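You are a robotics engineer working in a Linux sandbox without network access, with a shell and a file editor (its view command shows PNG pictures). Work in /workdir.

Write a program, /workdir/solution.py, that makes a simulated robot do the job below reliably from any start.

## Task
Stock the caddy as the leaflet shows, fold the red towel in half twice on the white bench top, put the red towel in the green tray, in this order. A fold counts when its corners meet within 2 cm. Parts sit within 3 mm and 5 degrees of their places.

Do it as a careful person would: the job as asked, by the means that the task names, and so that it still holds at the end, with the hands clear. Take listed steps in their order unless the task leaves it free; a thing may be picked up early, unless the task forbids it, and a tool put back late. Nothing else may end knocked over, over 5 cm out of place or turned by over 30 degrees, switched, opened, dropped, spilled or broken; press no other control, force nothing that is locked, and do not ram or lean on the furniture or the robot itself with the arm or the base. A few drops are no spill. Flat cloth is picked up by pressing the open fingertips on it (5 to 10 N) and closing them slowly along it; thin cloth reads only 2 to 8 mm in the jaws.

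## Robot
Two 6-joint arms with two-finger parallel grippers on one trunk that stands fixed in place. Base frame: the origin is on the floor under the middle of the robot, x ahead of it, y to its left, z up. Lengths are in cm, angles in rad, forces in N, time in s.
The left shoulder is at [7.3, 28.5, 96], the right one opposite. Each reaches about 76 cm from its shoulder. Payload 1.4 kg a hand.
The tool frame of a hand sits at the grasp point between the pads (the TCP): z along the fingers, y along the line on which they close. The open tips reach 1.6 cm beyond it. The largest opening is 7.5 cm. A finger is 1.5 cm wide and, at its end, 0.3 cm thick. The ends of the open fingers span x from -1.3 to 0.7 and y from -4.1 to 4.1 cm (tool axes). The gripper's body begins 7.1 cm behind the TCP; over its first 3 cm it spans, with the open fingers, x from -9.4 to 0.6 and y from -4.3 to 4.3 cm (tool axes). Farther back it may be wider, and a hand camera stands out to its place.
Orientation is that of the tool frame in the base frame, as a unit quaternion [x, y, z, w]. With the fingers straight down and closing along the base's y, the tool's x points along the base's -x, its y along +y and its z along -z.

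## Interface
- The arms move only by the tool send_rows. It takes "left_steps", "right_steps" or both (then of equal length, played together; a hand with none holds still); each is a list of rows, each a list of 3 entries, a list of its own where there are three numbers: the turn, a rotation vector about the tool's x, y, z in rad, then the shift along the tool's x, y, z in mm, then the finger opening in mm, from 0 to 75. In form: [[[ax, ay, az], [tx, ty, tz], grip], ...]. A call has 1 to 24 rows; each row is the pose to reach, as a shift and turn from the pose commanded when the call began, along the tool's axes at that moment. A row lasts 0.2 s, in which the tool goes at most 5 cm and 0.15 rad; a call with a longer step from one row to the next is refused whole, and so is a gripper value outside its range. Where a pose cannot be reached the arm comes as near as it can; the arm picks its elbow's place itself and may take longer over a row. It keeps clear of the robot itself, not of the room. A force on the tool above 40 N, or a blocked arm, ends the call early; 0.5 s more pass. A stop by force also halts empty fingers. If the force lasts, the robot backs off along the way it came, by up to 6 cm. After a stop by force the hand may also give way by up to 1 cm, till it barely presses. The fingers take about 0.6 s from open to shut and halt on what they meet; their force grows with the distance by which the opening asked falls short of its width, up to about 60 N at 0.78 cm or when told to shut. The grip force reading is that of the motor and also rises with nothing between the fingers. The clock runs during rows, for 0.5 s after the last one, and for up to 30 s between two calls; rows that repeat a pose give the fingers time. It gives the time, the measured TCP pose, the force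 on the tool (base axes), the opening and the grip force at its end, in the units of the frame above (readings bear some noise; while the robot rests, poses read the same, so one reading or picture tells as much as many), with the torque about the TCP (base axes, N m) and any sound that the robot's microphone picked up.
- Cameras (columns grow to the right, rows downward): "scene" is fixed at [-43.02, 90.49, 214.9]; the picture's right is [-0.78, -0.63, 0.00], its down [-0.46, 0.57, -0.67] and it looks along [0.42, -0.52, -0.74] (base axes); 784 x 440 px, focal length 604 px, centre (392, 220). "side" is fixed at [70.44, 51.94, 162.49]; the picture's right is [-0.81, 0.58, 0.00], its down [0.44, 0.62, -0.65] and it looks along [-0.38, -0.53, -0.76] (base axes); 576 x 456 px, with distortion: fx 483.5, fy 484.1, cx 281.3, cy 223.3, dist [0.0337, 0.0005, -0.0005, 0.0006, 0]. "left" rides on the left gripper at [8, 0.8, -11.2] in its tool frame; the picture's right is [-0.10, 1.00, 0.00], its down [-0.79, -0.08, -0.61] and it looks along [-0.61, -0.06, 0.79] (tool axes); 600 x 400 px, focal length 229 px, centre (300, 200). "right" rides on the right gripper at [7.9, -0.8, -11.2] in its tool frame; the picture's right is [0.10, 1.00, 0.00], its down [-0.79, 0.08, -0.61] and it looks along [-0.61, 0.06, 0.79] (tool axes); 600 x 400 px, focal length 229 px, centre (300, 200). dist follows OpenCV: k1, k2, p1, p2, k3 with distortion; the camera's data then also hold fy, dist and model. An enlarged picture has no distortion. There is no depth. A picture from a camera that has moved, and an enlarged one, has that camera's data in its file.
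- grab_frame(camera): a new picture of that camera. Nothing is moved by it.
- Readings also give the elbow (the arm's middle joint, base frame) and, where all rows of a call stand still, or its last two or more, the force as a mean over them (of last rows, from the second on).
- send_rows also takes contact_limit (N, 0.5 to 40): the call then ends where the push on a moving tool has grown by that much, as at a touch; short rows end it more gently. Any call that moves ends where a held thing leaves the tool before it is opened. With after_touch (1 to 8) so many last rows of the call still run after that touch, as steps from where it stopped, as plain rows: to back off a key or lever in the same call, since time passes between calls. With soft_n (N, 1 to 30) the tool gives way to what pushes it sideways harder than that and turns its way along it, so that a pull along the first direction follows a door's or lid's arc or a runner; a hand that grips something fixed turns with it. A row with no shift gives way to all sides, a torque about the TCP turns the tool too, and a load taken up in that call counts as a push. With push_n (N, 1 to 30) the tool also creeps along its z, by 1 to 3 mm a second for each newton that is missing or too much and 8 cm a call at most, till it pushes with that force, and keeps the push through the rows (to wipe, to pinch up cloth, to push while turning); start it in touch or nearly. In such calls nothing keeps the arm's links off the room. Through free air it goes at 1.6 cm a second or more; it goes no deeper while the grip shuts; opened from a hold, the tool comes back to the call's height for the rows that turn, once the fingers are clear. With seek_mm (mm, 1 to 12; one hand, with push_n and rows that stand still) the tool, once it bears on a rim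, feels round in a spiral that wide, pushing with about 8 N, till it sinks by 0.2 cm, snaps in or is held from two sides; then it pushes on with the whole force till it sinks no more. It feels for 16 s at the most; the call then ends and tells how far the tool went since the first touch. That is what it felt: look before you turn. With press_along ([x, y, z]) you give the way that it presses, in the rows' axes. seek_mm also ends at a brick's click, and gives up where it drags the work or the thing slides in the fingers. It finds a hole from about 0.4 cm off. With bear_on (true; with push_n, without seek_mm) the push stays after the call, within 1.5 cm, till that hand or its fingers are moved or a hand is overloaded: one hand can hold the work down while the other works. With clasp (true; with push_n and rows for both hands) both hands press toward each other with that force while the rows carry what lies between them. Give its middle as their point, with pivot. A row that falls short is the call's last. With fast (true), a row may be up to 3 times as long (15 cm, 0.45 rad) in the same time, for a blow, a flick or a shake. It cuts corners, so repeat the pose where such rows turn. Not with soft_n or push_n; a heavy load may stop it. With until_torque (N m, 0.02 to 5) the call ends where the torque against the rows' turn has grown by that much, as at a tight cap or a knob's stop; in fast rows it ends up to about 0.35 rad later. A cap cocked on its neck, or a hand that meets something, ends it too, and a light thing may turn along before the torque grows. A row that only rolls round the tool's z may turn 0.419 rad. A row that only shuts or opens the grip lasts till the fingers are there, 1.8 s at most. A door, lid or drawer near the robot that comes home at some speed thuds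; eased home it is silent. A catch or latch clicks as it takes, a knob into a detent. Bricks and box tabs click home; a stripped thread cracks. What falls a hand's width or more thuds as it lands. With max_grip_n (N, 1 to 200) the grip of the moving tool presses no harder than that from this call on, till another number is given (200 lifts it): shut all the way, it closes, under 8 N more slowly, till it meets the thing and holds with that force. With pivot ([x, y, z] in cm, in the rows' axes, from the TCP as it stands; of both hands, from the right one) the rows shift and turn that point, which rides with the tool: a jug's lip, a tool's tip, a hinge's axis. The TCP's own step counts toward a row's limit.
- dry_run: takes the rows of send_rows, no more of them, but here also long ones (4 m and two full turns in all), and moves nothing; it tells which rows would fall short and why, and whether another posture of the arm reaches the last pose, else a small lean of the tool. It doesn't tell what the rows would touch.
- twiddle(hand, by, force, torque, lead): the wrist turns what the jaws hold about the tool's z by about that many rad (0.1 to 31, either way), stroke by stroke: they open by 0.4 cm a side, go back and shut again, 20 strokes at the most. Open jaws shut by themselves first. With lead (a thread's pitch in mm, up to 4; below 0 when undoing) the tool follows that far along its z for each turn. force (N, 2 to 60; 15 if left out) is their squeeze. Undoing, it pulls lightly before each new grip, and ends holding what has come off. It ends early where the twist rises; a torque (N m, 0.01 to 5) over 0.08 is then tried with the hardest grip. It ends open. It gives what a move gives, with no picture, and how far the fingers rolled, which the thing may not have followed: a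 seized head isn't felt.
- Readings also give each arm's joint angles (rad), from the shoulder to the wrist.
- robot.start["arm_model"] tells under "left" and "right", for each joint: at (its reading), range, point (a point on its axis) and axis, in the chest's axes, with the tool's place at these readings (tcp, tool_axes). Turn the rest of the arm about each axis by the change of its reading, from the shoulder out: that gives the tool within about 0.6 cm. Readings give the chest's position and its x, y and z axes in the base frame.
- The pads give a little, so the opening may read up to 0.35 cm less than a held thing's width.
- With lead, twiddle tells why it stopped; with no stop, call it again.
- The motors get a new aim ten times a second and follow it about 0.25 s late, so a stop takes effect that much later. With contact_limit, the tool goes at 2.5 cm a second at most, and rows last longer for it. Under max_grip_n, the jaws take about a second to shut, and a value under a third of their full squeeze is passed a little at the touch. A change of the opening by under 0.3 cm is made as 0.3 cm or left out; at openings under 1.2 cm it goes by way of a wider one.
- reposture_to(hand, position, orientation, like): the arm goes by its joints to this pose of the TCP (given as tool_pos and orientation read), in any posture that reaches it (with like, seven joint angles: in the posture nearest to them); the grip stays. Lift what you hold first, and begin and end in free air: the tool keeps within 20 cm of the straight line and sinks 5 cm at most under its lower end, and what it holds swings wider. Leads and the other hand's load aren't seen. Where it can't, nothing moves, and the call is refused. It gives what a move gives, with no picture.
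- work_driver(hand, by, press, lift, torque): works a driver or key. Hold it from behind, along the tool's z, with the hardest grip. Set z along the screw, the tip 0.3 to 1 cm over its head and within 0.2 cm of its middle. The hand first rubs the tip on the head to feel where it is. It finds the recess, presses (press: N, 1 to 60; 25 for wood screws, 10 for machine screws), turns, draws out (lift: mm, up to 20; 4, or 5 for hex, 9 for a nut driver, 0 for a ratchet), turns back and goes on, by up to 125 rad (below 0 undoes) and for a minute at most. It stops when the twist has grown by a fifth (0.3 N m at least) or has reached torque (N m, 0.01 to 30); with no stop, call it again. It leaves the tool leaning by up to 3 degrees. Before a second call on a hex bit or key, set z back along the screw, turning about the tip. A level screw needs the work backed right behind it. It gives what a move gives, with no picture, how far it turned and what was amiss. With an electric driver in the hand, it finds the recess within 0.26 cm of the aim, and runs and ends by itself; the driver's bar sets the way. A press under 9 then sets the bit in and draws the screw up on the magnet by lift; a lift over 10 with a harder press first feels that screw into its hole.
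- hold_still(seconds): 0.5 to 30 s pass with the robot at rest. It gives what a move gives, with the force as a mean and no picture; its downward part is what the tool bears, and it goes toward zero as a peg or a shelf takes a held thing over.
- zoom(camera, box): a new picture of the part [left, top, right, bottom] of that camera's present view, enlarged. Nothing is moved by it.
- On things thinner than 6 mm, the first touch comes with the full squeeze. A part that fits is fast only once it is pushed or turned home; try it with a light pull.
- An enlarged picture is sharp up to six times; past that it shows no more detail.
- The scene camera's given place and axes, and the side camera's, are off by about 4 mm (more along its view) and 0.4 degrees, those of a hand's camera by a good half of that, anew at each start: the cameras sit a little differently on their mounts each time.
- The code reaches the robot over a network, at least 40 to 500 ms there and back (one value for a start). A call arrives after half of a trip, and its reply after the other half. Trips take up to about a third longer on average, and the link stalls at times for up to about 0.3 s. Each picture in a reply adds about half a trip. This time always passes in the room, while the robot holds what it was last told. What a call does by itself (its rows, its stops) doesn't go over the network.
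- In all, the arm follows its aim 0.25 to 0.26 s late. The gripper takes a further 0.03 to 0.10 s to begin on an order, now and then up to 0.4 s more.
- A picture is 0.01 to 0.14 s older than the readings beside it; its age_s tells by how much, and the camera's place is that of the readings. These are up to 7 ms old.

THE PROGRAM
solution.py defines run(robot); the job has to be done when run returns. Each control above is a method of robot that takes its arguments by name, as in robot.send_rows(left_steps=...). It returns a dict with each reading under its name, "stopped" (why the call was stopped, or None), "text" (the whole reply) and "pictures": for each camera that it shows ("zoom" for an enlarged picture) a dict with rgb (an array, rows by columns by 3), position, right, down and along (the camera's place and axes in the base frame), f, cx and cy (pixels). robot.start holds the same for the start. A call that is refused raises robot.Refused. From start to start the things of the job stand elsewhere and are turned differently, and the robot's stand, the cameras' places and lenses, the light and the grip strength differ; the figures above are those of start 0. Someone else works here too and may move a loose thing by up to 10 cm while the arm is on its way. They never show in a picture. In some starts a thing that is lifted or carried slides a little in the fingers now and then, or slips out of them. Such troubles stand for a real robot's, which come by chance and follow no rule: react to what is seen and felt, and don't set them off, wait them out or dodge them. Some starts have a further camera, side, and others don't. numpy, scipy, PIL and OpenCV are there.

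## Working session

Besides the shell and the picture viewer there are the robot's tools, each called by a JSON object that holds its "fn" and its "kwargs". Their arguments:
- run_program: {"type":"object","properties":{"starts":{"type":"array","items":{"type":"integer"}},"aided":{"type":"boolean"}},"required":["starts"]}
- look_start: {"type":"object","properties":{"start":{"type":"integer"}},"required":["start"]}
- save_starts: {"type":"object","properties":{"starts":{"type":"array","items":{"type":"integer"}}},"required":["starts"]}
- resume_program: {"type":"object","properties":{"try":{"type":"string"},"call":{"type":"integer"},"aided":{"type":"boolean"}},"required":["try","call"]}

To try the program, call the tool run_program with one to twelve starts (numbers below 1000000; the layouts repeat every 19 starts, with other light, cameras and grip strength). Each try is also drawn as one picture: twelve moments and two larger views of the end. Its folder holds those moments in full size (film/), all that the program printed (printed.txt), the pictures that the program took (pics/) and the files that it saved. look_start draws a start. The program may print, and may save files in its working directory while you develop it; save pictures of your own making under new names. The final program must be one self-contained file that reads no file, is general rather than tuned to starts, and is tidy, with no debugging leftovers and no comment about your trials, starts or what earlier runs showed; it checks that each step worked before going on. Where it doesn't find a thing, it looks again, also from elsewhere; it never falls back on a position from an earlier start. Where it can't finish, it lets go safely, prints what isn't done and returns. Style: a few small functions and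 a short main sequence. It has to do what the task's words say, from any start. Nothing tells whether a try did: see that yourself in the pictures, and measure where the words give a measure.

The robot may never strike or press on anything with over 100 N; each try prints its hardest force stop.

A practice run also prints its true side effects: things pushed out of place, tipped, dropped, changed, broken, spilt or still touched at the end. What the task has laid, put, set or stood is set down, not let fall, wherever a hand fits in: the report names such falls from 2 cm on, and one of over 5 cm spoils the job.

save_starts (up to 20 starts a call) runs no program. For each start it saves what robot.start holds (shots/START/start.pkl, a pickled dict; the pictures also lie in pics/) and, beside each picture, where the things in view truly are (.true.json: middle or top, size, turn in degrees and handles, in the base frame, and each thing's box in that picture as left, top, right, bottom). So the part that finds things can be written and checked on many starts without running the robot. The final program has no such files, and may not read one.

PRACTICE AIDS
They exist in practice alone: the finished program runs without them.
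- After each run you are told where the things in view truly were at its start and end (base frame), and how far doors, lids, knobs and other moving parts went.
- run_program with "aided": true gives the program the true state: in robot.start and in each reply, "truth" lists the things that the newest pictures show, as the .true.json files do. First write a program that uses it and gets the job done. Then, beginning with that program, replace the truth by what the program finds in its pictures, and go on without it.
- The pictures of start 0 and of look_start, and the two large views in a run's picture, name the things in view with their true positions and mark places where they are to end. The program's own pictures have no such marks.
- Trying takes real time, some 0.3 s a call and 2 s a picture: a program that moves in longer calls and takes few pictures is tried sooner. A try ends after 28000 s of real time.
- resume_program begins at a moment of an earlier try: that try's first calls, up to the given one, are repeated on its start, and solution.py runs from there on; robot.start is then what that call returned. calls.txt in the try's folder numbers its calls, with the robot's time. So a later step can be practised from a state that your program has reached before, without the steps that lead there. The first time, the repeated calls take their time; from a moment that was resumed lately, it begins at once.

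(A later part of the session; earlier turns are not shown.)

```bash
cd /workdir; cat src/f_plan.py src/g_stock.py src/k_main.py
```

```text
# ---------------------------------------------------------------- planning a grasp

PLATE = (pose((4, 0, 0)), (12, 45), 0, 86.0)
POST = {hand: (FOOT[hand], (0, 0), 7.0, 5.0) for hand in SIDE}


def clearance(rig, T, opening, things):
    """How near the right hand comes to the things, the caddy, the robot's plate and the room behind and beside them."""
    points, caddy = apply(T, hand_points("right", opening)), rig.caddy()
    boxes = [solid for name, at in things.items() for solid in solids(name, at)]
    boxes += [PLATE, POST["right"], (caddy, CADDY[:2], 0, 0)]
    wrist = apply(T, np.negative(TCP))
    arm = np.r_[points, [wrist + [*(12 * ray(bearing("right", wrist))), 0] @ np.diag([T[2, 2] ** 2] * 3)]]
    behind = caddy[0, 3] + 12 + 0.5 * (arm[:, 2] - BENCH) - arm[:, 0]
    beside = arm[:, 1] - (caddy[1, 3] - 33)
    return min(behind.min(), beside.min(), *(gap(points, *box).min() for box in boxes))


def merit(rig, T, opening, things):
    """How good a tool pose is: clear of things first, with an easy wrist second."""
    q = joints("right", T)
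    return min(clearance(rig, T, opening, things), 1.5) - 0.06 * q[5] ** 2 - 0.1 * (q[4] - np.pi / 2) ** 2


def best_pose(rig, name, at, hold, opening, things, rise=0.0):
    """The best tool pose for a thing that is at a pose and is held so; a round thing may be turned any way."""
    best = -np.inf, None
    for turn in range(0, 360, 10 if name in STACKS else 180):
        upright = at @ pose(turn=UP * np.radians(turn)) @ hold
        try:
            above = within_reach("right", shifted(upright, UP * rise), 0 if name in STACKS else 20, at[:3, 3], [0])
            T = within_reach("right", shifted(above, -UP * rise), 0 if name in STACKS else 6, at[:3, 3], [0])
        except Failed:
            continue
        score = merit(rig, T, opening, things) - 0.05 * angle_between(T, upright)
        best = max(best, (score, T), key=lambda option: option[0])
    return best


def grip_on(name, tilt):
    """The tool's pose in a thing's frame. A tall thing is held short, clear of the palm, and lower by a well tilted hand."""
    tall = height(name) > 10
    return tool((0, 0, GRIP_HEIGHT[name] - tall * (tilt > 40)), 90, tilt) @ pose((0, 0, -0.6 * tall))


def plan_grasp(rig, name, things):
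    """The tool pose at which to take a thing so that it can also be put in its pocket."""
    others = {other: at for other, at in things.items() if other != name}
    best = -np.inf, None
    for tilt in range(0, 57, 7):
        hold = grip_on(name, tilt)
        take, T = best_pose(rig, name, things[name], hold, thickness(name) + 1.8, others, 3)
        put, _ = best_pose(rig, name, seat(rig, name), hold, thickness(name) + 0.8, others, 5)
        score = min(take, put) + 0.3 * max(take, put) - 0.01 * abs(tilt - (21 if name in STACKS else 10))
        best = max(best, (score, T), key=lambda option: option[0])
    if best[0] < -1.0:
        raise Failed(f"the hand has no room to take the {name} thing")
    return best[1]


# ---------------------------------------------------------------- stocking the caddy

ASIDES = (None, 0, 0.25, -0.25, None, 0)


class Held:
    """A thing in the right hand. Its pose in the tool's frame is followed by its label, should it slide or swing."""

    def __init__(self, rig, name, at):
        self.rig, self.name, self.width, self.stood = rig, name, rig.width("right"), at
        T = inv(rig.at("right")) @ at
        axis, grip = T[:3, 2 if name in STACKS else 0], apply(T, UP * GRIP_HEIGHT[name])
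        squared = unit(axis * ([1, 0, 1] if name in STACKS else [0, 1, 0]))
        self.pose = self.first = shifted(turned(T, np.cross(axis, squared), grip), (0, -grip[1], 0))
        if name in STACKS:
            self.before = rig.look("right", hull(name, self.at(), 1.0))
            radius, _, top, *_ = STACKS[name][0]
            facing = heading(apply(inv(self.at()), self.before.T[:3, 3]))
            z, angle = np.moveaxis(grid(np.arange(0.3, top, 0.1), facing + np.linspace(-55, 55, 24)), -1, 0)
            self.label = apply(self.first, np.dstack([radius * ray(angle), z]))

    def at(self):
        return self.rig.at("right") @ self.pose

    def pattern(self, view, slip, blur):
        uv = view.project(apply(view.T @ inv(self.rig.mounts["right"]) @ slip, self.label))
        patch = view.sample(view.tones, uv)
        fine = cv2.GaussianBlur(patch, (0, 0), blur) - cv2.GaussianBlur(patch, (0, 0), 3 * blur + 3)
        return unit((np.tanh(6 * fine) * view.clear(uv)[..., None]).ravel())

    def slip(self, view):
        """How the label has moved in the tool's frame since the thing was gripped."""
        down = -self.first[:3, 2]
        ways = np.array([down, np.cross([0, 1, 0], down), [0, 1, 0]])
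        before = {blur: self.pattern(self.before, np.eye(4), blur) for blur in (2.0, 0.8)}

        def moved(x):
            return pose(x[1:] @ ways, (0, x[0], 0))

        def cost(x, blur):
            return 0.02 * np.log1p(np.sum((x / [0.1, 0.6, 0.3, 0.1]) ** 2)) - before[blur] @ self.pattern(view, moved(x), blur)

        coarse = sorted(grid(np.arange(-0.45, 0.46, 0.05), np.arange(-0.6, 3, 0.2), [0], [0]).reshape(-1, 4), key=lambda x: cost(x, 2.0))
        simplex = np.r_[np.zeros((1, 4)), np.diag([0.03, 0.1, 0.1, 0.05])]
        best = min((optimize.minimize(cost, x, 0.8, "Nelder-Mead", options={"initial_simplex": x + simplex, "xatol": 0.004})
                    for x in [np.zeros(4)] + coarse[:5]), key=lambda result: result.fun)
        return moved(best.x * (best.fun < -0.4))

    def measure(self, view):
        """Find it in a picture; if the fingers are at another width, it has slid until its neck or cap caught."""
        guesses = [self.slip(view) @ self.first if self.name in STACKS else self.first]
        if abs(self.rig.width("right") - self.width) > 0.25:
            guesses += [self.first @ pose((0, 0, -down)) for down in np.arange(1, 7, 0.4)]
        prior = np.diag(np.square([0.015, 0.025, 0.015, 0.25, 0.2, 0.25]))
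        fits = [fit_outline(view, item_outline(self.name, guess), self.rig.at("right"), prior, 0.4) for guess in guesses]
        guess, (x, _, share) = max(zip(guesses, fits), key=lambda option: option[1][2])
        self.pose = pose(x[3:], x[:3]) @ guess if share > 0.35 else guesses[0]


def stands_near(view, name, T, span):
    """The pose of a thing if it stands within a span of this one, else None."""
    axis = np.arange(-span, span + 0.1, 0.4)
    fits = fit_standing(view, name, T), search_item([view], name, T[:2, 3] + grid(axis, axis).reshape(-1, 2), 3)
    found, score = max(fits, key=lambda fit: fit[1])
    return found if score > 0.5 else None


def look_again(rig, name, T):
    """Where a thing stands now, seen from a little farther off; None if it is not near its old pose."""
    travel(rig, {"right": viewpoint("right", T[:3, 3], 0, 12, TRAVEL)})
    return stands_near(rig.look("right", hull(name, T, 6)), name, T, 4)


def take(rig, name, things):
    """Grip a thing where it stands. Returns it as held, or None if it was not there."""
    grasp = plan_grasp(rig, name, things)
    above = within_reach("right", raised(grasp, BENCH + height(name) + 3.5))
    rig.opening["right"] = thickness(name) + 1.8
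    if travel(rig, {"right": within_reach("right", raised(above, TRAVEL))}) or rig.move({"right": [above]}):
        return None
    found = stands_near(rig.look("right", hull(name, things[name], 2.5)), name, things[name], 1.6)
    if found is None:
        found = look_again(rig, name, things[name])
        if found is None or norm((found - things[name])[:2, 3]) > 1.6:
            return None
        rig.move({"right": [within_reach("right", raised(above, TRAVEL))]}, by_joints=True)
    turn = 0 if name in STACKS else (heading(found[:, 0]) - heading(things[name][:, 0]) + 90) % 180 - 90
    grasp = shifted(turned(grasp, UP * np.radians(turn), things[name][:3, 3]), (found - things[name])[:3, 3])
    things[name] = found
    for z in (BENCH + height(name) + 2.2, grasp[2, 3] + 1, grasp[2, 3]):
        if rig.move({"right": [within_reach("right", raised(grasp, z))]}, 8):
            return None
    rig.grip(["right"], [0], max_grip_n=40)
    if abs(rig.width("right") - thickness(name)) > 0.5:
        rig.grip(["right"], [thickness(name) + 1.8])
        return None
    return Held(rig, name, found)


def sight(rig, held, filled):
    """Look past the held thing at the caddy and measure both. Tells whether the caddy is where it was."""
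    near = apply(seat(rig, held.name, 0), grid([-6, 6], [-6, 6], [0]).reshape(-1, 3))
    for nudge in (0.1, 0.3):
        view = rig.look("right", np.r_[hull(held.name, held.at(), 0.5), near])
        free = view.free.copy()
        view.hide(hull(held.name, held.at(), 0.3))
        hide_stock(rig, view, filled)
        if rig.learn(view, nudge=nudge) > 0.5:
            view.free = free
            held.measure(view)
            return True
    return False


def over_pocket(rig, held, aim, z):
    """The tool pose, turned about as the aim is, that has the held thing's foot at a height over its pocket's rim."""
    at = seat(rig, held.name, z)
    step = 1 if held.name in STACKS else 180
    options = [at @ pose(turn=UP * np.radians(turn)) @ inv(held.pose) for turn in range(0, 360, step)]
    T = max(options, key=lambda T: np.trace(T[:3, :3].T @ aim[:3, :3]))
    return within_reach("right", T, pivot=at[:3, 3])


def foot(rig, held):
    return apply(inv(seat(rig, held.name, 0)) @ held.at(), (0, 0, 0))


def lower_in(rig, held, aim):
    """Lower the held thing by steps, straight into its pocket."""
    for z in (1.5, 0.9, 0.4, -0.3, -0.7):
        if rig.move({"right": [over_pocket(rig, held, aim, z)]}, 5) or foot(rig, held)[2] < -0.7:
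            break


def tip_in(rig, held, aim, aside, others):
    """Dip the thing's near edge into the pocket, draw it back against the pocket's wall and stand it up there."""
    upright, radius = over_pocket(rig, held, aim, 0), POCKETS[held.name][2] or SLOT[1]
    across = unit(upright[:3, 1] * [1, 1, 0])
    ahead = np.cross(across, UP)
    edge = seat(rig, held.name, 0)[:3, 3] - radius * ahead

    def at(tip, far, side, z):
        return shifted(turned(upright, -tip * across, edge), far * ahead + (aside + side) * across + z * UP)

    tip = min(0.55 / radius, 0.32)
    while tip > 0.1 and (clearance(rig, at(tip, 0, 0, -0.5), held.width, others) < 0 or not reachable("right", at(tip, 0.5, 0, 1.5))):
        tip -= 0.03
    if not any(rig.move({"right": [at(tip, 0.5, 0, z)]}, 5) for z in (1.5, 0.7, 0.1)):
        slide = [at(tip, 0.5 - 1.3 * t, 0.3 * np.sin(4 * np.pi * t), -1.1) for t in np.linspace(0, 1, 13)]
        rig.send({"right": [rig.at("right")] + slide + [at(tip * t, -0.2 - 0.6 * t, 0, -1.3) for t in np.linspace(1, 0, 9)]})


def push_home(rig, held):
    """Push the held thing to the pocket's floor if its foot has entered. Tells whether it is there."""
    left = foot(rig, held)[2] + POCKET_DEPTH
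    if left < POCKET_DEPTH - 0.5:
        rig.send({"right": [rig.read("right"), shifted(rig.read("right"), -UP * (left + 0.1))]})
    return foot(rig, held)[2] < 0.9 - POCKET_DEPTH


def approach(rig, held, aim, filled):
    """Bring the held thing close over its pocket. Tells whether the caddy is where it was."""
    if norm(foot(rig, held)[:2]) > 2 or angle_between(rig.at("right"), aim) > 30:
        pocket = seat(rig, held.name, 0)[:3, 3]
        turn = np.clip(heading(-aim[:, 0]) - bearing("right", pocket), -35, 35)
        travel(rig, {"right": viewpoint("right", pocket - [3, 0, 0], turn, 18, TRAVEL + 2)})
        if not rig.holds("right") or not sight(rig, held, filled):
            return False
        travel(rig, {"right": within_reach("right", raised(over_pocket(rig, held, aim, 0), TRAVEL))})
    rig.move({"right": [over_pocket(rig, held, aim, 2.8)]}, 10)
    rig.move({"right": [over_pocket(rig, held, aim, 2.1)]}, 5)
    return rig.holds("right") and sight(rig, held, filled)


def put_in(rig, held, things, filled):
    """Carry the held thing to its pocket and set it in. Tells whether it went in."""
    name = held.name
    others = {other: T for other, T in things.items() if other != name}
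    aim = None
    for aside in ASIDES:
        if aim is None:
            _, aim = best_pose(rig, name, seat(rig, name), inv(held.pose), thickness(name) + 0.8, others, 5)
        if aim is None or not rig.holds("right"):
            return False
        if not approach(rig, held, aim, filled):
            if rig.holds("right"):
                refind_caddy(rig, things, filled)
            aim = None
            continue
        if aside is None:
            lower_in(rig, held, aim)
        else:
            tip_in(rig, held, aim, aside, others)
        if push_home(rig, held):
            rig.grip(["right"], [thickness(name) + 1.0] * 2)
            return True
        rig.shift(["right"], [UP * 4], 8)
    return False


def refind_caddy(rig, things, filled):
    travel(rig, {"right": parked("right")})
    find_caddy(rig, filled)
    for turn in (30, -20):
        travel(rig, {"right": viewpoint("right", rig.caddy()[:3, 3], turn, 20, 101)})
        learn_from_caddy(rig, "right", filled)
    things.update({name: seat(rig, name) for name in filled})


def is_seated(rig, name):
    """Rise from a pocket and see, from there or from beside it, whether its thing stands in it."""
    T, prior = seat(rig, name), np.diag(np.square([0.05, 0.05, 0.02, 0.3, 0.3, 0.5]))
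    rise(rig, ["right"])
    for turn in (None, 30, -30):
        if turn:
            travel(rig, {"right": viewpoint("right", T[:3, 3], turn, 20, TRAVEL + 2)})
        x, _, share = fit_outline(rig.look("right", hull(name, T, 2.0)), item_outline(name), T, prior, 0.5)
        if share > 0.35 and norm(x[3:]) < 0.8 and norm(x[:2]) < 0.12:
            return True
    return False


def put_back(rig, held):
    """Stand the held thing gently where it was taken."""
    T = held.stood @ inv(held.pose)
    travel(rig, {"right": within_reach("right", raised(T, TRAVEL))})
    for up, speed in ((3, 10), (-0.3, 3)):
        rig.move({"right": [within_reach("right", shifted(T, UP * up), pivot=held.stood[:3, 3])]}, speed)
    rig.grip(["right"], [thickness(held.name) + 1.8] * 2)


def stock(rig, name, things, filled):
    """One try at taking a thing to its pocket. Tells whether it now stands there."""
    held = take(rig, name, things) if name in things else None
    if held is None:
        return False
    try:
        return put_in(rig, held, things, filled) and is_seated(rig, name)
    finally:
        if rig.holds("right"):
            put_back(rig, held)


def stock_caddy(rig):
    things, filled = survey(rig, list(POCKETS)), []
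    for name in POCKETS:
        for _ in range(4):
            if stock(rig, name, things, filled):
                break
            rise(rig, ["right"])
            rig.opening["right"] = 7.5
            things = {**survey(rig, [other for other in POCKETS if other not in filled]),
                      **{other: things[other] for other in filled}}
        else:
            raise Failed(f"the {name} thing is not in its pocket")
        things[name] = seat(rig, name)
        filled.append(name)


# ---------------------------------------------------------------- the job

def withdraw(rig):
    """Let go of whatever is still held and take the hands clear."""
    set_down(rig)
    rig.opening.update(left=7.5, right=7.5)
    travel(rig, {hand: parked(hand) for hand in SIDE})


def finish_towel(rig):
    """Fold the towel and lay it in the tray; should it come undone on the way, it is folded anew."""
    site = Site(rig)
    for tries_left in (2, 1, 0):
        packet = fold_towel(rig, site)
        try:
            return lay_in_tray(rig, site, packet)
        except Failed:
            trail_down(rig, site)
            if not tries_left:
                raise


def run(robot):
    rig, to_do = Rig(robot), ["stocking the caddy", "putting the folded towel in the tray"]
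    try:
        find_caddy(rig)
        calibrate(rig)
        stock_caddy(rig)
        to_do.pop(0)
        finish_towel(rig)
        print("Done: the caddy is stocked and the towel lies folded in the tray.")
    except (Failed, robot.Refused) as reason:
        print(f"Not done: {', '.join(to_do)}; {reason}.")
    with suppress(Failed, robot.Refused):
        withdraw(rig)
```

```bash
cd /workdir/runs; for d in 0*; do f=$d/log.txt; [ -f $f ] || continue; if grep -q "left the tool" $f; then awk -v d=$d '/> spread/{exit} /take /{t=$0} /STOP.*left the tool/{print d, substr(t,1,60), "|", substr($0,1,60)}' $f; fi; done | cut -c1-150; ls | wc -l; cat ../dev/res.py | head -40; cat ../dev/xlog.py
```

```text
006_start0 [55 97 p16] take spray True 3.38 34.3 moved [ 0.05 -0.14] ti | [153 288 p52] STOP stopped in row 3 (left hand): the held th
006_start14 [55 87 p18] take spray True 3.34 35.8 moved [1.29 0.97] tilt | [219 568 p65] STOP stopped in row 4 (left hand): the held th
006_start15 [59 109 p21] take spray True 3.4 35.9 moved [0.16 0.06] tilt | [217 620 p68] STOP stopped in row 5 (right hand): the held t
006_start18 [136 209 p28] take spray False 5.28 0.0 moved [ 0.08 -0.06]  | [328 892 p75] STOP stopped in row 8 (left hand): the held th
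006_start2 [67 94 p18] take spray True 3.39 40.8 moved [-0.09 -0.02] ti | [196 355 p54] STOP stopped in row 5 (left hand): the held th
006_start2 [67 94 p18] take spray True 3.39 40.8 moved [-0.09 -0.02] ti | [268 694 p65] STOP stopped in row 5 (left hand): the held th
006_start4 [283 536 p53] take blue True 2.44 39.2 moved [-0.11 -0.01] t | [434 981 p107] STOP stopped in row 2 (right hand): the held 
006_start4 [283 536 p53] take blue True 2.44 39.2 moved [-0.11 -0.01] t | [473 1133 p126] STOP stopped in row 8 (left hand): the held 
007_start0 [323 554 p59] take pink True 2.43 35.6 moved [0.46 0.07] til | [356 614 p65] STOP stopped in row 4 (left hand): the held th
007_start3 [268 456 p48] take pink True 2.44 35.7 moved [ 0.07 -0.02] t | [384 727 p67] STOP stopped in row 7 (left hand): the held th
007_start7 [365 538 p49] take pink True 2.45 37.8 moved [ 0.3 -0.4] til | [476 778 p61] STOP stopped in row 7 (left hand): the held th
011_start0 [313 325 p49] take pink True 2.47 35.5 moved [ 0.61 -0.21] t | [350 367 p56] STOP stopped in row 5 (left hand): the held th
011_start12 [440 449 p62] take pink True 2.45 36.0 moved [-0.14 -0.36] t | [595 813 p80] STOP stopped in row 7 (left hand): the held th
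011_start14 [392 401 p56] take pink True 2.46 35.2 moved [-0.42 -0.09] t | [534 648 p74] STOP stopped in row 9 (left hand): the held th
011_start15 [190 197 p31] take teal True 2.15 35.7 moved [ 0.05 -0.01] t | [192 198 p31] STOP stopped in row 5 (right hand): the held t
011_start15 [210 215 p35] take teal True 2.15 36.1 moved [0.01 0.11] til | [212 217 p35] STOP stopped in row 6 (right hand): the held t
011_start18 [389 387 p52] take pink True 2.45 38.8 moved [ 0.27 -0.09] t | [539 614 p70] STOP stopped in row 4 (left hand): the held th
011_start3 [305 336 p48] take pink True 2.44 36.8 moved [0.15 0.22] til | [447 620 p66] STOP stopped in row 7 (left hand): the held th
011_start4 [483 536 p68] take pink True 2.44 39.5 moved [-0.02 -0.25] t | [515 576 p75] STOP stopped in row 4 (left hand): the held th
011_start4 [483 536 p68] take pink True 2.44 39.5 moved [-0.02 -0.25] t | [564 675 p80] STOP stopped in row 7 (left hand): the held th
011_start6 [88 103 p22] take lotion True 4.4 36.4 moved [-0.06 -0.07] t | [91 105 p22] STOP stopped in row 7 (right hand): the held th
011_start9 [343 352 p51] take pink True 2.45 36.9 moved [-0.56 -0.79] t | [495 612 p69] STOP stopped in row 8 (right hand): the held t
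012_start21 [398 514 p52] take teal True 2.14 39.2 moved [-0.07 -0.02] t | [401 519 p52] STOP stopped in row 7 (right hand): the held t
012_start28 [514 751 p67] take pink True 2.44 33.4 moved [-0.54 -0.81] t | [632 1164 p81] STOP stopped in row 22 (right hand): the held
012_start34 [344 431 p48] take yellow True 2.45 36.3 moved [0.19 0.23] t | [376 490 p52] STOP stopped in row 1 (right hand): the held t
012_start34 [486 638 p85] take blue False 4.37 0.0 moved [0. 0.] tilt 13 | [580 961 p103] STOP stopped in row 5 (right hand): the held 
012_start34 [486 638 p85] take blue False 4.37 0.0 moved [0. 0.] tilt 13 | [598 1061 p104] STOP stopped in row 11 (right hand): the hel
013_start50 [453 725 p62] take pink True 2.44 36.3 moved [-0.04 -0.37] t | [596 1054 p77] STOP stopped in row 5 (right hand): the held 
013_start53 [326 485 p55] take pink True 2.46 35.9 moved [0.13 0.03] til | [437 770 p68] STOP stopped in row 7 (left hand): the held th
014_start65 [319 446 p60] take horn True 4.03 35.9 moved [-0.16  0.17] t | [322 449 p60] STOP stopped in row 7 (right hand): the held t
014_start69 [56 76 p16] take spray True 3.38 35.4 moved [0.09 0.34] tilt | [59 79 p16] STOP stopped in row 5 (right hand): the held thi
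015_start58 [180 243 p34] take teal True 2.14 35.8 moved [-0.31  0.09] t | [182 245 p34] STOP stopped in row 6 (right hand): the held t
015_start70 [91 136 p21] take lotion True 4.42 36.6 moved [ 0.22 -0.17]  | [94 139 p21] STOP stopped in row 5 (right hand): the held th
015_start70 [116 173 p26] take lotion True 4.4 33.3 moved [ 0.08 -0.26]  | [119 175 p26] STOP stopped in row 5 (right hand): the held t
015_start70 [217 294 p41] take grey True 2.16 37.2 moved [-0.08  0.25] t | [219 297 p41] STOP stopped in row 5 (right hand): the held t
016_start108 [75 114 p21] take lotion True 4.43 37.1 moved [ 0.05 -0.2 ]  | [78 117 p21] STOP stopped in row 6 (right hand): the held th
016_start108 [155 230 p35] take grey True 2.15 36.3 moved [-0.09  0.15] t | [157 232 p35] STOP stopped in row 5 (right hand): the held t
016_start108 [211 308 p43] take teal True 2.15 33.5 moved [-0.28  0.2 ] t | [213 310 p43] STOP stopped in row 6 (right hand): the held t
024_start154 [449 855 p50] take teal True 2.15 40.3 moved [-0.06 -0.12] t | [452 860 p50] STOP stopped in row 6 (right hand): the held t
024_start161 [57 104 p16] take spray True 3.42 35.8 moved [0.09 0.18] til | [60 117 p16] STOP stopped in row 7 (right hand): the held th
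028_start171 [82 154 p21] take lotion True 4.41 36.3 moved [ 0.16 -0.25]  | [85 159 p21] STOP stopped in row 4 (right hand): the held th
028_start184 [116 229 p26] take horn True 3.94 33.4 moved [-0.03  0.04] t | [118 233 p26] STOP stopped in row 4 (right hand): the held t
030_start211 [110 206 p24] take lotion True 4.43 41.0 moved [-0.17  0.12] | [114 211 p24] STOP stopped in row 7 (right hand): the held t
030_start211 [143 263 p32] take lotion True 4.43 40.5 moved [-0.19  0.06] | [160 297 p34] STOP stopped in row 1 (right hand): the held t
030_start226 [226 490 p40] take yellow True 2.46 36.3 moved [-0.47 -0.01] | [232 502 p41] STOP stopped in row 1 (right hand): the held t
206
import json,fcntl,glob
def _views(run):
    out=[]
    with open(f'/workdir/runs/{run}/views.pkl','rb') as f:
        while True:
            try: out.append(pickle.load(f))
            except EOFError: return out
def pop(t):
    with open('/workdir/dev/queue.json','r+') as f:
        fcntl.flock(f,fcntl.LOCK_EX);Q=json.load(f);k=[i for i,q in enumerate(Q) if abs(q['t']-t)<1.5][0];q=Q.pop(k);f.seek(0);f.truncate();json.dump(Q,f)
    return q
def resume(robot):
    q=pop(robot.start['t']);e=min(_views(q['src']),key=lambda e:abs(e['now']['t']-q['t']))
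    robot.start['pictures']={c:robot.grab_frame(camera=c)['pictures'][c] for c in ('scene','left','right')}
    rig=Rig(robot);rig.errors,rig.doubt,rig.mounts=e['errors'],e['doubt'],e['mounts']
    rig.whites={v['cam']:v['white'] for v in _views(q['src'])};s=q['start']%19
    rig.off=e['extra']['off'];rig.extra=dict(off=rig.off);rig.B=apply(rig.off,[*TAB[s]['B'],74])[:2];rig.trayc=rig.B+[-17,36]
    rig.var=q['var'];VAR.update(rig.var);rig.say('RESUME',q)
    site=Site.__new__(Site);site.right=caddy_bounds(rig)[:,1].max();site.left=min(rig.trayc[1]-11.2,site.right+52);site.y=(site.left+site.right)/2;site.near=max(rig.B[0]-34.5,24.5);site.spreads=1;site.middle=np.array([site.near+14.6,site.y]);site.tried=None
    return rig,site,tcorn(rig)[:,:2].mean(0) if 'truth' in rig.now else np.array([site.near+14,site.y])
def run(robot):
    rig,site,m=resume(robot)
    try:
        for step in rig.var['steps']:
            cloth=find_towel(rig,m);m=globals()[step](rig,site,cloth)
    except Exception: rig.say(traceback.format_exc())


# ---- development only
import pickle, time, os, traceback
np.set_printoptions(precision=2, suppress=True, linewidth=200)
_Rig = Rig
class Rig(_Rig):
    def __init__(s, robot):
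        _Rig.__init__(s, robot); s.n = 0; s.tag = ''; s.t0 = time.time(); s.truth = robot.start.get('truth', []); s.extra = {}
    def view(s, camera, picture):
        v = _Rig.view(s, camera, picture)
        p = dict(picture); p['rgb'] = None
        with open('views.pkl', 'ab') as f:
            pickle.dump(dict(n=s.n, tag=s.tag, cam=camera, pic=p, png=cv2.imencode('.png', picture['rgb'])[1], T=v.T, white=v.white, errors=s.errors.copy(), doubt=s.doubt.copy(), mounts=s.mounts,
                             now={k: x for k, x in s.now.items() if k not in ('pictures', 'arm_model')}, truth=s.now.get('truth'), extra=dict(s.extra), at={h: s.at(h) for h in SIDE}), f)
        s.n += 1
        return v
    def send(s, paths, openings=None, **o):
        r = _Rig.send(s, paths, openings, **o)
        if r: s.say('STOP', r[:110])
        for l in s.now['text'].split('\n'):
            if 'out of reach' in l or 'sound' in l or 'heard' in l: s.say('NOTE', l[:5], l[-110:], s.tag)
        if getattr(s,'trace',None): s.traced.append(s.trace())
        return r
    def say(s, *a):
        with open('log.txt','a') as f: print(f"[{s.now['t']:.0f} {time.time()-s.t0:.0f} p{s.n}]", *a, file=f)
```

```bash
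cd /workdir; cat src/j_towel.py
```

```text
# ---------------------------------------------------------------- folding the towel

# The layers of a fold take bends of different lengths. Pinching the first fold askew and laying the second
# a little short, by this many degrees and cm, evens that out, so that the corners meet.
SKEW, ALLOWANCE = 9, (-0.6, -0.1)


class Site:
    """The free part of the bench: how near the robot a thing may lie, and where the caddy and the tray leave room."""

    def __init__(self, rig):
        self.right = caddy_bounds(rig)[:, 1].max()
        self.tray = find_tray(rig)
        self.left = min(self.tray.outline[:, 1].min(), self.right + 52)
        self.y = (self.left + self.right) / 2
        self.near = max(bench_edge(rig, self.y) + 3.5, np.clip(rig.caddy()[0, 3] - 18.5, 24.5, 27.5))
        self.middle = np.array([self.near + SHORT / 2, self.y])
        self.spreads, self.tried = 0, None


def abreast(x, y, lift, width, yaw, lean=0.0):
    """Both hands' poses for carrying cloth between them."""
    return {hand: holding(hand, (x, y + side * width / 2), lift, -side * yaw, side * lean) for hand, side in SIDE.items()}


def span(rig):
    return norm(tips(rig, "left") - tips(rig, "right"))


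def free_yaw(rig, hand, xy, wanted, tilt):
    """The yaw nearest to the wanted one at which a hand can pinch at a place without touching the stock."""
    boxes = [box for name in POCKETS for box in solids(name, seat(rig, name))]
    for yaw in sorted([wanted, *range(-90, 91, 15)], key=lambda yaw: abs(yaw - wanted)):
        points = apply(fingertips(hand, xy, 0, yaw, tilt), hand_points(hand, 4))
        if min(gap(points, *box).min() for box in boxes) > 2:
            return yaw
    raise Failed("the stock is in the hand's way")


def take_corner(rig, hand, cloth, corner):
    """Pinch the cloth just inside a corner, after a closer look. The tilt keeps the fingers off folds farther in. Returns the spot."""
    inward, tilt = unit(cloth.middle - corner), 22
    inside = 1.45 * inward + 0.5 * (hand == "left") * np.array([inward[1], -inward[0]]) * np.sign(inward[0])
    most = 50 if inward[0] > 0 else 90
    for _ in range(2):
        yaw = free_yaw(rig, hand, corner + inside, np.clip(heading(inward), -most, most), tilt)
        hover(rig, {hand: (corner + inside, yaw, tilt * (corner[0] > 25))}, 3.7)
        off = see_towel(rig, hand, 0.4, corner).outline - corner
        tip = off[(off @ inward + 0.4 * norm(off, axis=1)).argmin()]
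        corner = corner + tip
        if norm(tip) < 4:
            pinch(rig, {hand: (corner + inside, yaw, tilt)})
            return corner + inside, yaw, tilt
    raise Failed("the towel's corner is not where it was")


def take_side(rig, cloth, corners):
    """Pinch the right corner, draw it away until the other hand has room, and pinch the left one. Returns the hands' spots."""
    xy, yaw, tilt = take_corner(rig, "right", cloth, corners["right"])
    away = xy - corners["left"]
    xy = xy + unit(away) * max(27 - norm(away), 0)
    xy[0] = max(xy[0], 27)
    carry(rig, [at_spots({"right": (xy, yaw, tilt)}, 7)], 8)
    return {"right": (xy, yaw, tilt), "left": take_corner(rig, "left", cloth, corners["left"])}


def long_side(site, cloth):
    """The corners by which to lift the towel: the near ones, unless those lie too close to the robot or have not served."""
    near = cloth.corners(-1)
    if cloth.area > 0.75 * LONG * SHORT and abs(near["left"][1] - near["right"][1]) > 34:
        return near if min(corner[0] for corner in near.values()) > 24.5 else cloth.corners(1)
    return cloth.near_corners() if site.tried is None else cloth.likely_corners(site.tried)


def spread(rig, site, cloth):
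    """Lift the towel by two corners, draw them apart and drag it down flat toward the robot."""
    spots = take_side(rig, cloth, long_side(site, cloth))
    x, across = max(site.near + 9, 35), unit(spots["left"][0] - spots["right"][0])
    width, far = 36, min(site.near + 35.5, 71)
    middle = np.array([max(x - 2, (spots["left"][0] + spots["right"][0])[0] / 2), site.y])
    wide = {hand: (middle + SIDE[hand] * across * np.clip(span(rig) - 3, 26, width) / 2, *spot[1:]) for hand, spot in spots.items()}
    site.spreads, site.tried = site.spreads + 1, np.zeros((2, 2))
    carry(rig, [at_spots(spots, 8), at_spots(wide, 17), abreast(x, site.y, 31.5, width - 1, 45)], 11)
    way = [(far + 2, 31, 0), (far - 4, 26, 0), (site.near + 20, 20, 0), (site.near + 10, 9.5, 0.3), (site.near + 3.5, 3.5, 0.7), (site.near, 1.2, 1)]
    carry(rig, [abreast(x, site.y, lift, width + more, 45) for x, lift, more in way], 11)
    site.tried = [tips(rig, hand)[:2] for hand in SIDE]
    let_go(rig, SIDE, 3, (-1.5, 0))
    return site.middle


def fetch(rig, site, cloth):
    """Pinch the towel wherever a hand gets at it, away from the tray's rim, and trail it over the free part of the bench."""
    hand = "left" if cloth.middle[1] > site.y - 8 else "right"
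    places = [xy for xy in grid(np.arange(26, 75), np.arange(site.right + 5, 65)).reshape(-1, 2)
              if cloth.depth(xy) > 2 and abs(site.tray.depth(xy)) > 4.5]
    if not places:
        raise Failed("the towel lies where no hand gets at it")
    xy = min(places, key=lambda xy: norm(xy - FOOT[hand][:2, 3]))
    spots = {hand: (xy, free_yaw(rig, hand, xy, bearing(hand, xy), 4), 4)}
    hover(rig, spots, 5)
    pinch(rig, spots)
    carry(rig, [at_spots(spots, 14), {hand: holding(hand, xy, 32, 0)}], 11)
    site.tried = np.zeros((2, 2))
    trail_down(rig, site)
    return site.middle


def lies_flat(cloth, slack):
    """Whether the towel lies open with its long sides across, its short sides straight and shortened by no more than the slack."""
    far, near = [cloth.far_corner(side) for side in SIDE.values()], cloth.corners(-1).values()
    square = all(abs(back @ inward) < 0.22 and norm(cloth.along(tip, back, 17) - tip - 17 * back) < 0.9
                 and SHORT - slack < norm(other - tip) < SHORT + 2 for (tip, back, inward), other in zip(far, near))
    return square and abs(norm(far[0][0] - far[1][0]) - LONG) < 1.6 and cloth.area > 0.88 * LONG * SHORT


def crease_spot(cloth, hand):
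    """The spot just inside the middle of the open towel's short side."""
    tip, back, _ = cloth.far_corner(SIDE[hand])
    middle = cloth.along(tip, back, SHORT / 2 + 0.2)
    inward = SIDE[hand] * np.array([-back[1], back[0]])
    return middle + (2.2 if hand == "left" else 1.7) * inward, heading(inward) - SKEW, 4


def fold_open(rig, site, cloth):
    """The first fold: lift the towel by its middle line, so that the halves hang even, and lay it down with the crease near."""
    spots = {hand: crease_spot(cloth, hand) for hand in SIDE}
    hover(rig, spots, 4.5)
    ends = {hand: see_towel(rig, hand, 0.4, spots[hand][0]) for hand in SIDE}
    closer = {hand: crease_spot(ends[hand], hand) for hand in SIDE}
    if max(norm(closer[hand][0] - spots[hand][0]) for hand in SIDE) > 2:
        raise Failed("the towel is not where it was")
    if site.spreads < 3 and min(ends[hand].end_length(hand) for hand in SIDE) < SHORT - 1.2:
        return spread(rig, site, cloth)
    pinch(rig, closer)
    x, end = (closer["left"][0] + closer["right"][0])[0] / 2, max(site.near + 2, 31.5)
    y, width = site.left - LONG / 2 - 2.5, LONG - 3.9
    carry(rig, [abreast(x, y, lift, width, 90) for lift in (8, 17)], 8)
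    way = [(20, 16, 0), (17, 12, 0), (10, 8, 10), (5.5, 4.7, 25), (2.5, 3.2, 35), (0, 1.6, 35)]
    carry(rig, [abreast(end + ahead, y, lift, width, 90, lean) for ahead, lift, lean in way], 9)
    let_go(rig, SIDE, 4.5, (-4, 0))
    return np.array([end + SHORT / 4, y])


def take_end(rig, hand, cloth, level, lean, opening, least, grip_in):
    """Nip all layers of the folded towel at its end on the hand's side, near the loose corners."""
    for closer in (False, True):
        tip, back, inward = cloth.far_corner(SIDE[hand])
        edge = cloth.along(tip, back, grip_in)
        if not closer:
            rig.opening[hand] = opening
            travel(rig, {other: astride(hand, edge, inward, lean, opening, -1, 15) if other == hand else parked(other) for other in SIDE})
            cloth = see_towel(rig, hand, level, edge)
    nip(rig, hand, edge, inward, lean, opening)
    if rig.width(hand) < least:
        unhand(rig, hand, -inward)
        raise Failed("the fingers do not hold all layers")
    return tips(rig, hand)[:2]


def fold_strip(rig, site, cloth):
    """The second fold: draw the strip within the right hand's reach and lay its right end on its left."""
    def over(xy, lift, lean):
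        return {"right": holding("right", xy, lift, 0, lean, 3)}

    x, y = take_end(rig, "right", cloth, 0.8, 6, 4.6, 0.55, SHORT / 4)
    carry(rig, [over((x, y + 1), 5, 6), over((x, y + 3), 14, 4), over((x, y - 1), 21, 1), over((x, site.right + 2.5), 24, 0)], 8)
    tip, back, inward = see_towel(rig, "right", 1.0, tips(rig, "right")).far_corner(1, 0.3)
    end = tip + SHORT / 4 * back + ALLOWANCE
    if abs(end[0] - x) > 5 or inward[1] > -0.9:
        raise Failed("the strip does not lie straight")
    way = [(21, 17, 0), (15, 14.5, -9), (10, 10, -18), (6.5, 6, -27), (4.5, 3.4, -30)]
    carry(rig, [over(end + short * inward, lift, lean) for short, lift, lean in way], 8)
    carry(rig, [over(end + 2.6 * inward, 2.5, -30)], 4)
    unhand(rig, "right", -inward)
    return end + inward * LONG / 4 - (2, 0)


def next_step(site, cloth, misses):
    """The step that the towel's shape calls for, unless that has failed time and again."""
    if misses % 4 == 3 or site.tray.depth(cloth.middle) > 0:
        return fetch
    if cloth.measures((LONG, SHORT / 2), 2.5) and abs(cloth.yaw) > 65:
        return fold_strip
    return fold_open if lies_flat(cloth, 2 if site.spreads < 4 else 3) else spread


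def fold_towel(rig, site):
    """Go on step by step until the towel lies folded twice. Returns it as seen then."""
    middle, misses = site.middle, 0
    for _ in range(24):
        cloth = find_towel(rig, middle)
        if cloth.measures((LONG / 2, SHORT / 2), 3) and abs(cloth.yaw) > 65:
            return cloth
        try:
            middle, misses = next_step(site, cloth, misses)(rig, site, cloth), 0
        except Failed:
            middle, misses = cloth.middle, misses + 1
            trail_down(rig, site)
    raise Failed("the towel is not folded")


def trail_down(rig, site):
    """Draw whatever hangs from the hands out on the free part of the bench, slantwise if only one holds it, and let go."""
    high = [hand for hand in SIDE if rig.holds(hand) and tips(rig, hand)[2] > BENCH + 12]
    way = [(24, 13, 27), (14, 13, 14), (5, 13, 4)] if len(high) > 1 else [(23, -7, 28), (13, 6, 16), (4, 19, 4)]
    if high:
        for hand in [hand for hand in SIDE if not rig.holds(hand)]:
            rig.opening[hand] = 7.5
            travel(rig, {hand: parked(hand)})
        rig.move({hand: [holding(hand, (site.near + x, site.y + y * SIDE[hand]), lift, 0) for x, y, lift in way] for hand in high}, 11)
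    set_down(rig)


def set_down(rig):
    """Lower whatever cloth the hands hold to the bench, let go of it and rise."""
    hands = [hand for hand in SIDE if rig.opening[hand] == 0]
    if hands:
        rig.move({hand: [raised(rig.at(hand), min(rig.at(hand)[2, 3], BENCH + 7))] for hand in hands}, 10)
        let_go(rig, hands)
    rise(rig, SIDE)


# ---------------------------------------------------------------- the tray

def in_left(xy, lift, yaw, lean):
    return {"left": holding("left", xy, lift, yaw, lean)}


def lift_packet(rig, site, cloth):
    """Lift the folded towel by the middle of its loose end, until it hangs free."""
    for least in (0.95, 0.85, 0.7):
        with suppress(Failed):
            x, y = take_end(rig, "left", cloth, 1.5, 12, 7.0, least, SHORT / 4 + 0.3)
            break
        cloth = fold_towel(rig, site)
    else:
        raise Failed("the fingers do not get hold of the folded towel")
    carry(rig, [in_left((x, y - 1), 5, 0, -10), in_left((x, y - 6), 12, 0, -5), in_left((x, y - 11), 25, 0, 0)], 8)


def lay_packet(rig, end, yaw):
    """Lay the hanging towel down fold first, so that it reaches out from the held end in this direction."""
    along = ray(yaw)
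    way = [(19.5, 24.9, 0), (19, 18.5, 0), (14, 12.6, -8), (7.1, 6.7, -20), (2.5, 3.8, -28), (0, 2.2, -28)]
    stages = [in_left(end + ahead * along, lift, yaw + 90, lean) for ahead, lift, lean in way]
    carry(rig, [in_left((tips(rig, "left")[:2] + end + 16 * along) / 2, 26, (yaw + 90) / 2, 0), stages[0]], 12)
    for part in (stages[:2], stages[2:4], stages[4:]):
        carry(rig, part, 8)
    rig.grip(["left"], [1.3, 2.2, 3.2])
    rig.shift(["left"], [(*(-1.5 * along), 4)], 6)


def lay_in_tray(rig, site, cloth):
    """Carry the folded towel by its loose end, lay it along the tray and see that it lies there."""
    tray = find_tray(rig)
    lift_packet(rig, site, cloth)
    lay_packet(rig, tray.middle - 5.8 * ray(tray.yaw) + 0.5 * ray(tray.yaw + 90), tray.yaw)
    overlook(rig, tray.middle, ["left"])
    packet = see_towel(rig, "left", 1.8, tray.middle)
    if not packet.measures((LONG / 2, SHORT / 2), 3) or norm(packet.middle - tray.middle) > 4.5:
        raise Failed("the towel does not lie folded in the tray")
```

```bash
cd /workdir; cat src/h_patch.py src/i_cloth.py
```

```text
# ---------------------------------------------------------------- seeing the towel and the tray

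LONG, SHORT = 41.7, 29.2


class Patch:
    """The outline, on a level over the bench, of a large thing near a place that has a colour. Near views count most."""

    def __init__(self, views, colour, level, middle, span=36):
        axis, shares, weights = np.linspace(-span, span, 601), [], []
        plan = grid(middle[0] + axis, middle[1] + axis, [BENCH + level])[:, :, 0]
        for view in views:
            uv = view.project(plan)
            shares.append(cv2.morphologyEx(view.sample(view.like(colour), uv), cv2.MORPH_CLOSE, np.ones((5, 5))))
            inside = np.clip(cv2.distanceTransform(np.uint8(view.clear(uv)), cv2.DIST_L2, 3) / 25 - 0.1, 0, 1)
            weights.append(inside ** 2 * (40 / norm(plan - view.T[:3, 3], axis=2)) ** 8)
        seen = np.sum(weights, 0)
        contours, _ = cv2.findContours(np.uint8(np.sum(np.multiply(shares, weights), 0) > 0.5 * seen), cv2.RETR_EXTERNAL, cv2.CHAIN_APPROX_NONE)
        j, i = max(contours, default=np.zeros((1, 1, 2), int),
                   key=lambda ring: cv2.contourArea(ring) / (25 - min(cv2.pointPolygonTest(ring, (300, 300), True), 0)))[:, 0].T
        self.outline = plan[i, j, :2].astype(np.float32)
        self.area = cv2.contourArea(self.outline)
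        if self.area < 8:
            raise Failed(f"the {colour} is not to be seen")
        self.whole = not ndimage.maximum_filter(seen < 0.02, 9, mode="constant", cval=True)[i, j].any()
        middle, size, yaw = cv2.minAreaRect(self.outline)
        self.middle, self.size = np.array(middle), np.array(sorted(size))
        self.yaw = (yaw + 90 * (size[1] > size[0]) + 90) % 180 - 90

    def measures(self, sides, slack):
        """Whether it is a rectangle with about these sides."""
        return bool((abs(self.size - sorted(sides)) < slack).all() and self.area > 0.86 * self.size.prod())

    def along(self, corner, way, distance):
        """The outline's point at a distance from a corner, most nearly in a direction."""
        off = self.outline - corner
        return self.outline[(unit(off) @ way - abs(norm(off, axis=1) - distance)).argmax()]

    def far_corner(self, side, ahead=1.0):
        """The corner away from the robot on the left or right, and the directions of its edges: back, and inward."""
        tip = self.outline[(self.outline @ (ahead, side)).argmax()]
        back, inward = (unit(self.along(tip, way, 11) - self.along(tip, way, 1.5)) for way in ((-1, 0), (0, -side)))
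        return tip, back, inward

    def corners(self, ahead):
        """The far pair (ahead is 1) or the near pair (-1) of an open towel's corners, for each hand."""
        return {hand: self.outline[(self.outline @ (ahead, side)).argmax()] for hand, side in SIDE.items()}

    def end_length(self, hand):
        """The length of an open towel's side next to a hand."""
        return norm(self.corners(1)[hand] - self.corners(-1)[hand])

    def near_corners(self):
        """The ends of the side that faces the robot, for each hand."""
        ring = cv2.approxPolyDP(cv2.convexHull(self.outline), 1.2, True)[:, 0]
        k = (np.roll(ring, 1, 0) - ring)[:, 1].argmax()
        return {"left": ring[k - 1], "right": ring[k]}

    def likely_corners(self, tried):
        """The corners that are most likely the ends of a long side, for each hand, but for a pair that has been tried."""
        ring = cv2.approxPolyDP(cv2.convexHull(self.outline), 1.2, True)[:, 0]
        sharp = 1 + (unit(np.roll(ring, 1, 0) - ring) * unit(np.roll(ring, -1, 0) - ring)).sum(1)

        def promise(i, j):
            length, again = norm(ring[i] - ring[j]), norm(ring[[i, j]] - tried) < 9
            beyond = norm(ring[[i, j]] - [FOOT[hand][:2, 3] for hand in SIDE], axis=1).max() > 62
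            in_line = ring[i, 1] - ring[j, 1] < 0.45 * length
            return length * (length < LONG + 2) - 30 * (again or beyond or in_line) + 6 * min(sharp[i], sharp[j], 1) + np.random.normal(0, 1.5)

        pairs = [(i, j) for i in range(len(ring)) for j in range(len(ring)) if ring[i, 1] > ring[j, 1]]
        return dict(zip(SIDE, ring[list(max(pairs, key=lambda pair: promise(*pair)))]))

    def depth(self, xy):
        """How far a place lies inside the outline."""
        return cv2.pointPolygonTest(self.outline, (float(xy[0]), float(xy[1])), True)


def bench_views(rig, hands):
    views = [rig.look(hand) for hand in hands]
    for view in views:
        hide_stock(rig, view, POCKETS)
    return views


def see_towel(rig, hand, level, middle):
    return Patch(bench_views(rig, [hand]), "towel", level, middle)


def overlook(rig, middle, hands):
    """Bring the hands' cameras over a place and park the other hand."""
    targets = {hand: np.r_[middle + (-4, 11 * SIDE[hand] * (len(hands) - 1)), BENCH] for hand in hands}
    rig.opening.update(left=7.5, right=7.5)
    travel(rig, {hand: viewpoint(hand, targets[hand], -0.4 * bearing(hand, targets[hand]), 8, 103) if hand in hands
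                 else parked(hand) for hand in SIDE})


def search(rig, colour, level, hands, places):
    """Look for a patch at these places in turn, and go on looking round it until all of it has been seen."""
    for middle in places:
        views = []
        try:
            for aside in ((0, 0), (6, 0), (-5, 0), (0, 7), (0, -7)):
                overlook(rig, np.clip(np.add(middle, aside), (28, -25), (62, 60)), hands)
                views += bench_views(rig, hands)
                patch = Patch(views, colour, level, middle)
                middle = patch.middle
                if patch.whole:
                    break
            if patch.area > 150:
                return patch
        except Failed:
            continue
    raise Failed(f"the {colour} is not to be seen")


def find_towel(rig, middle):
    return search(rig, "towel", 0.5, SIDE, [middle, (35, 15), (55, -10), (55, 25)])


def find_tray(rig):
    return search(rig, "tray", 3.5, ["left"], [(45, 40), (35, 55), (58, 25), (35, 15)])


def bench_edge(rig, y):
    """How far ahead the bench begins: at a straight border with the bare top behind it, or else under the robot's plate."""
    overlook(rig, np.array([32, y]), SIDE)
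    xs, borders = np.arange(20, 46, 0.2), []
    for view in map(rig.look, SIDE):
        uv = view.project(grid(xs, y + np.arange(-24, 25), [BENCH])[:, :, 0])
        tones, seen = view.sample(view.tones, uv), ndimage.minimum_filter1d(view.clear(uv), 13, 0)
        step = np.minimum(norm(ndimage.gaussian_filter1d(tones, 1.5, 0, order=1), axis=2), 0.04)
        borders.append(((step * seen)[:-6] * (norm(tones[6:], axis=2) < 0.4)).mean(1))
    border = np.max(borders, 0)
    return xs[border.argmax() * (border.max() > 0.012)]


# ---------------------------------------------------------------- handling cloth

def jaws(hand, xy, lift, yaw, tilt, lean=0.0, most=60):
    """The tool pose with the fingertips over a place, tilted as nearly so as reach and the robot's body allow; None if there is none."""
    tip = np.array([*xy[:2], BENCH + lift])
    for angle in sorted(range(-16, most + 1, 2), key=lambda angle: abs(angle - tilt)):
        T = tool((0, 0, 0), yaw, angle, lean)
        T = shifted(T, tip + UP * 0.6 * abs(np.sin(np.radians(angle))) - apply(T, (0, 0, 1.6)))
        if reachable(hand, T) and min(gap(apply(T, hand_points(hand, 4)), *box).min() for box in (PLATE, POST[hand])) > 2.5:
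            return T
    return None


def fingertips(hand, xy, lift, yaw, tilt=4, lean=0.0):
    """The same, with the yaw giving way toward the arm's own direction where it must."""
    toward = (bearing(hand, xy) - yaw + 180) % 360 - 180
    for share in np.arange(0, 1.01, 0.1):
        T = jaws(hand, xy, lift, yaw + share * toward, tilt, lean * (1 - share), 70 if abs(toward) * (1 - share) < 35 else 40)
        if T is not None:
            return T
    for turn in (20, -20, 40, -40, 60, -60):
        T = jaws(hand, xy, lift, yaw + turn, tilt)
        if T is not None:
            return T
    raise Failed(f"{np.round(xy)} is out of the {hand} hand's reach")


def tips(rig, hand):
    return apply(rig.at(hand), (0, 0, 1.6))


def at_spots(spots, lift):
    """The tool poses over each hand's spot, which is a place, a yaw and a tilt."""
    return {hand: fingertips(hand, xy, lift, yaw, tilt) for hand, (xy, yaw, tilt) in spots.items()}


def carry(rig, stages, speed):
    """Take the hands through their poses stage by stage."""
    stopped = rig.move({hand: [stage[hand] for stage in stages] for hand in stages[0]}, speed)
    if stopped:
        raise Failed(stopped)


def hover(rig, spots, opening):
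    """Bring each hand's open fingers over its spot; an idle hand gets out of the way."""
    rig.opening.update(dict.fromkeys(spots, opening))
    travel(rig, {**{hand: parked(hand) for hand in SIDE if rig.opening[hand]}, **at_spots(spots, 19)})
    carry(rig, [at_spots(spots, 6)], 15)


def press(rig, poses, depth):
    """Come down on the bench at these poses. The arms are soft: they aim below it, step by step, until it is well felt."""
    for up, speed in ((2.4, 7), (0.9, 3.5)):
        rig.move({hand: [shifted(T, UP * up)] for hand, T in poses.items()}, speed)
    free = {hand: rig.borne(hand) for hand in poses}
    for step, enough in zip([0.9] + [depth / 3] * 5, (11, 11, 11, 11, 7, 6)):
        light = [hand for hand in poses if rig.borne(hand) < free[hand] + enough]
        if not light or rig.shift(light, [-UP * step], 3.5):
            break


def gather(rig, poses, depth, drift=(0, 0, 0)):
    """Close the pressing fingertips slowly, the hands drifting so far for each cm of closing."""
    for _ in range(4):
        start = max(map(rig.width, poses))
        openings = [*np.arange(start - 0.5, 0.9, -0.5), 0]
        path = [pose(np.multiply(drift, start - max(width, 0.8))) for width in [start] + openings]
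        if not rig.send({hand: [way @ rig.read(hand) for way in path] for hand in poses}, openings, max_grip_n=200):
            break
        press(rig, {hand: raised(rig.at(hand), T[2, 3]) for hand, T in poses.items()}, depth)
    rig.grip(poses, [0])


def pinch(rig, spots, depth=1.8):
    """Pinch up the cloth at each hand's spot and lift it a little."""
    press(rig, at_spots(spots, 0), depth)
    gather(rig, at_spots(spots, 0), depth)
    rig.shift(spots, [UP * (depth + 2.5)], 7)
    if not all(map(rig.holds, spots)):
        raise Failed("the fingers hold no cloth")


def let_go(rig, hands, opening=3.0, back=(0, 0)):
    rig.grip(hands, list(np.linspace(0, opening, 4)[1:]))
    rig.shift(hands, [(*back, 4)], 6)
    rise(rig, hands)


def holding(hand, xy, lift, yaw, lean=0.0, spare=0.0):
    """A tool pose for carrying cloth, with the fingertips over a place and some reach to spare."""
    out = np.r_[spare * ray(bearing(hand, xy)), 0]
    tip, T = np.array([*xy[:2], BENCH + lift]) + out, tool((0, 0, 0), yaw, 4, lean)
    try:
        return shifted(within_reach(hand, shifted(T, tip - apply(T, (0, 0, 1.6))), pivot=tip), -out)
    except Failed:
        return fingertips(hand, xy, lift, yaw, 4, lean)


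def astride(hand, edge, inward, lean, opening, depth, lift):
    """The tool pose that leans toward an edge of cloth, with its lower fingertip that deep under the edge."""
    across = np.r_[inward * np.cos(np.radians(lean)), np.sin(np.radians(lean))]
    middle = np.r_[edge + inward * depth, lift] + across * (opening / 2 + 0.3)
    return fingertips(hand, middle[:2], middle[2], heading(inward) + 90 * SIDE[hand], 4, -SIDE[hand] * lean)


def nip(rig, hand, edge, inward, lean, opening):
    """Pin the cloth with one finger and sweep its edges up with the other."""
    poses = {hand: astride(hand, edge, inward, lean, opening, -1, 0)}
    press(rig, poses, 1.6)
    gather(rig, poses, 1.6, np.r_[inward * np.cos(np.radians(lean)), -0.6 * np.sin(np.radians(lean))] / 2)


def unhand(rig, hand, outward):
    """Let go of an edge that has been laid down, leaving the finger on the cloth's side where it is."""
    T = rig.read(hand)
    across = T[:3, 1] * np.sign(T[:2, 1] @ outward)
    way = np.r_[across[:2], abs(across[2])] / 2
    rig.send({hand: [shifted(T, way * w) for w in (0, 0.3, 1.2, 2.2, 2.2)]}, [1.3, 2.2, 3.2, 3.2])
    rig.shift([hand], [(*(outward * far), up) for far, up in ((2, 0.8), (4, 1.2), (5, 5))], 6)
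    rise(rig, [hand])
```

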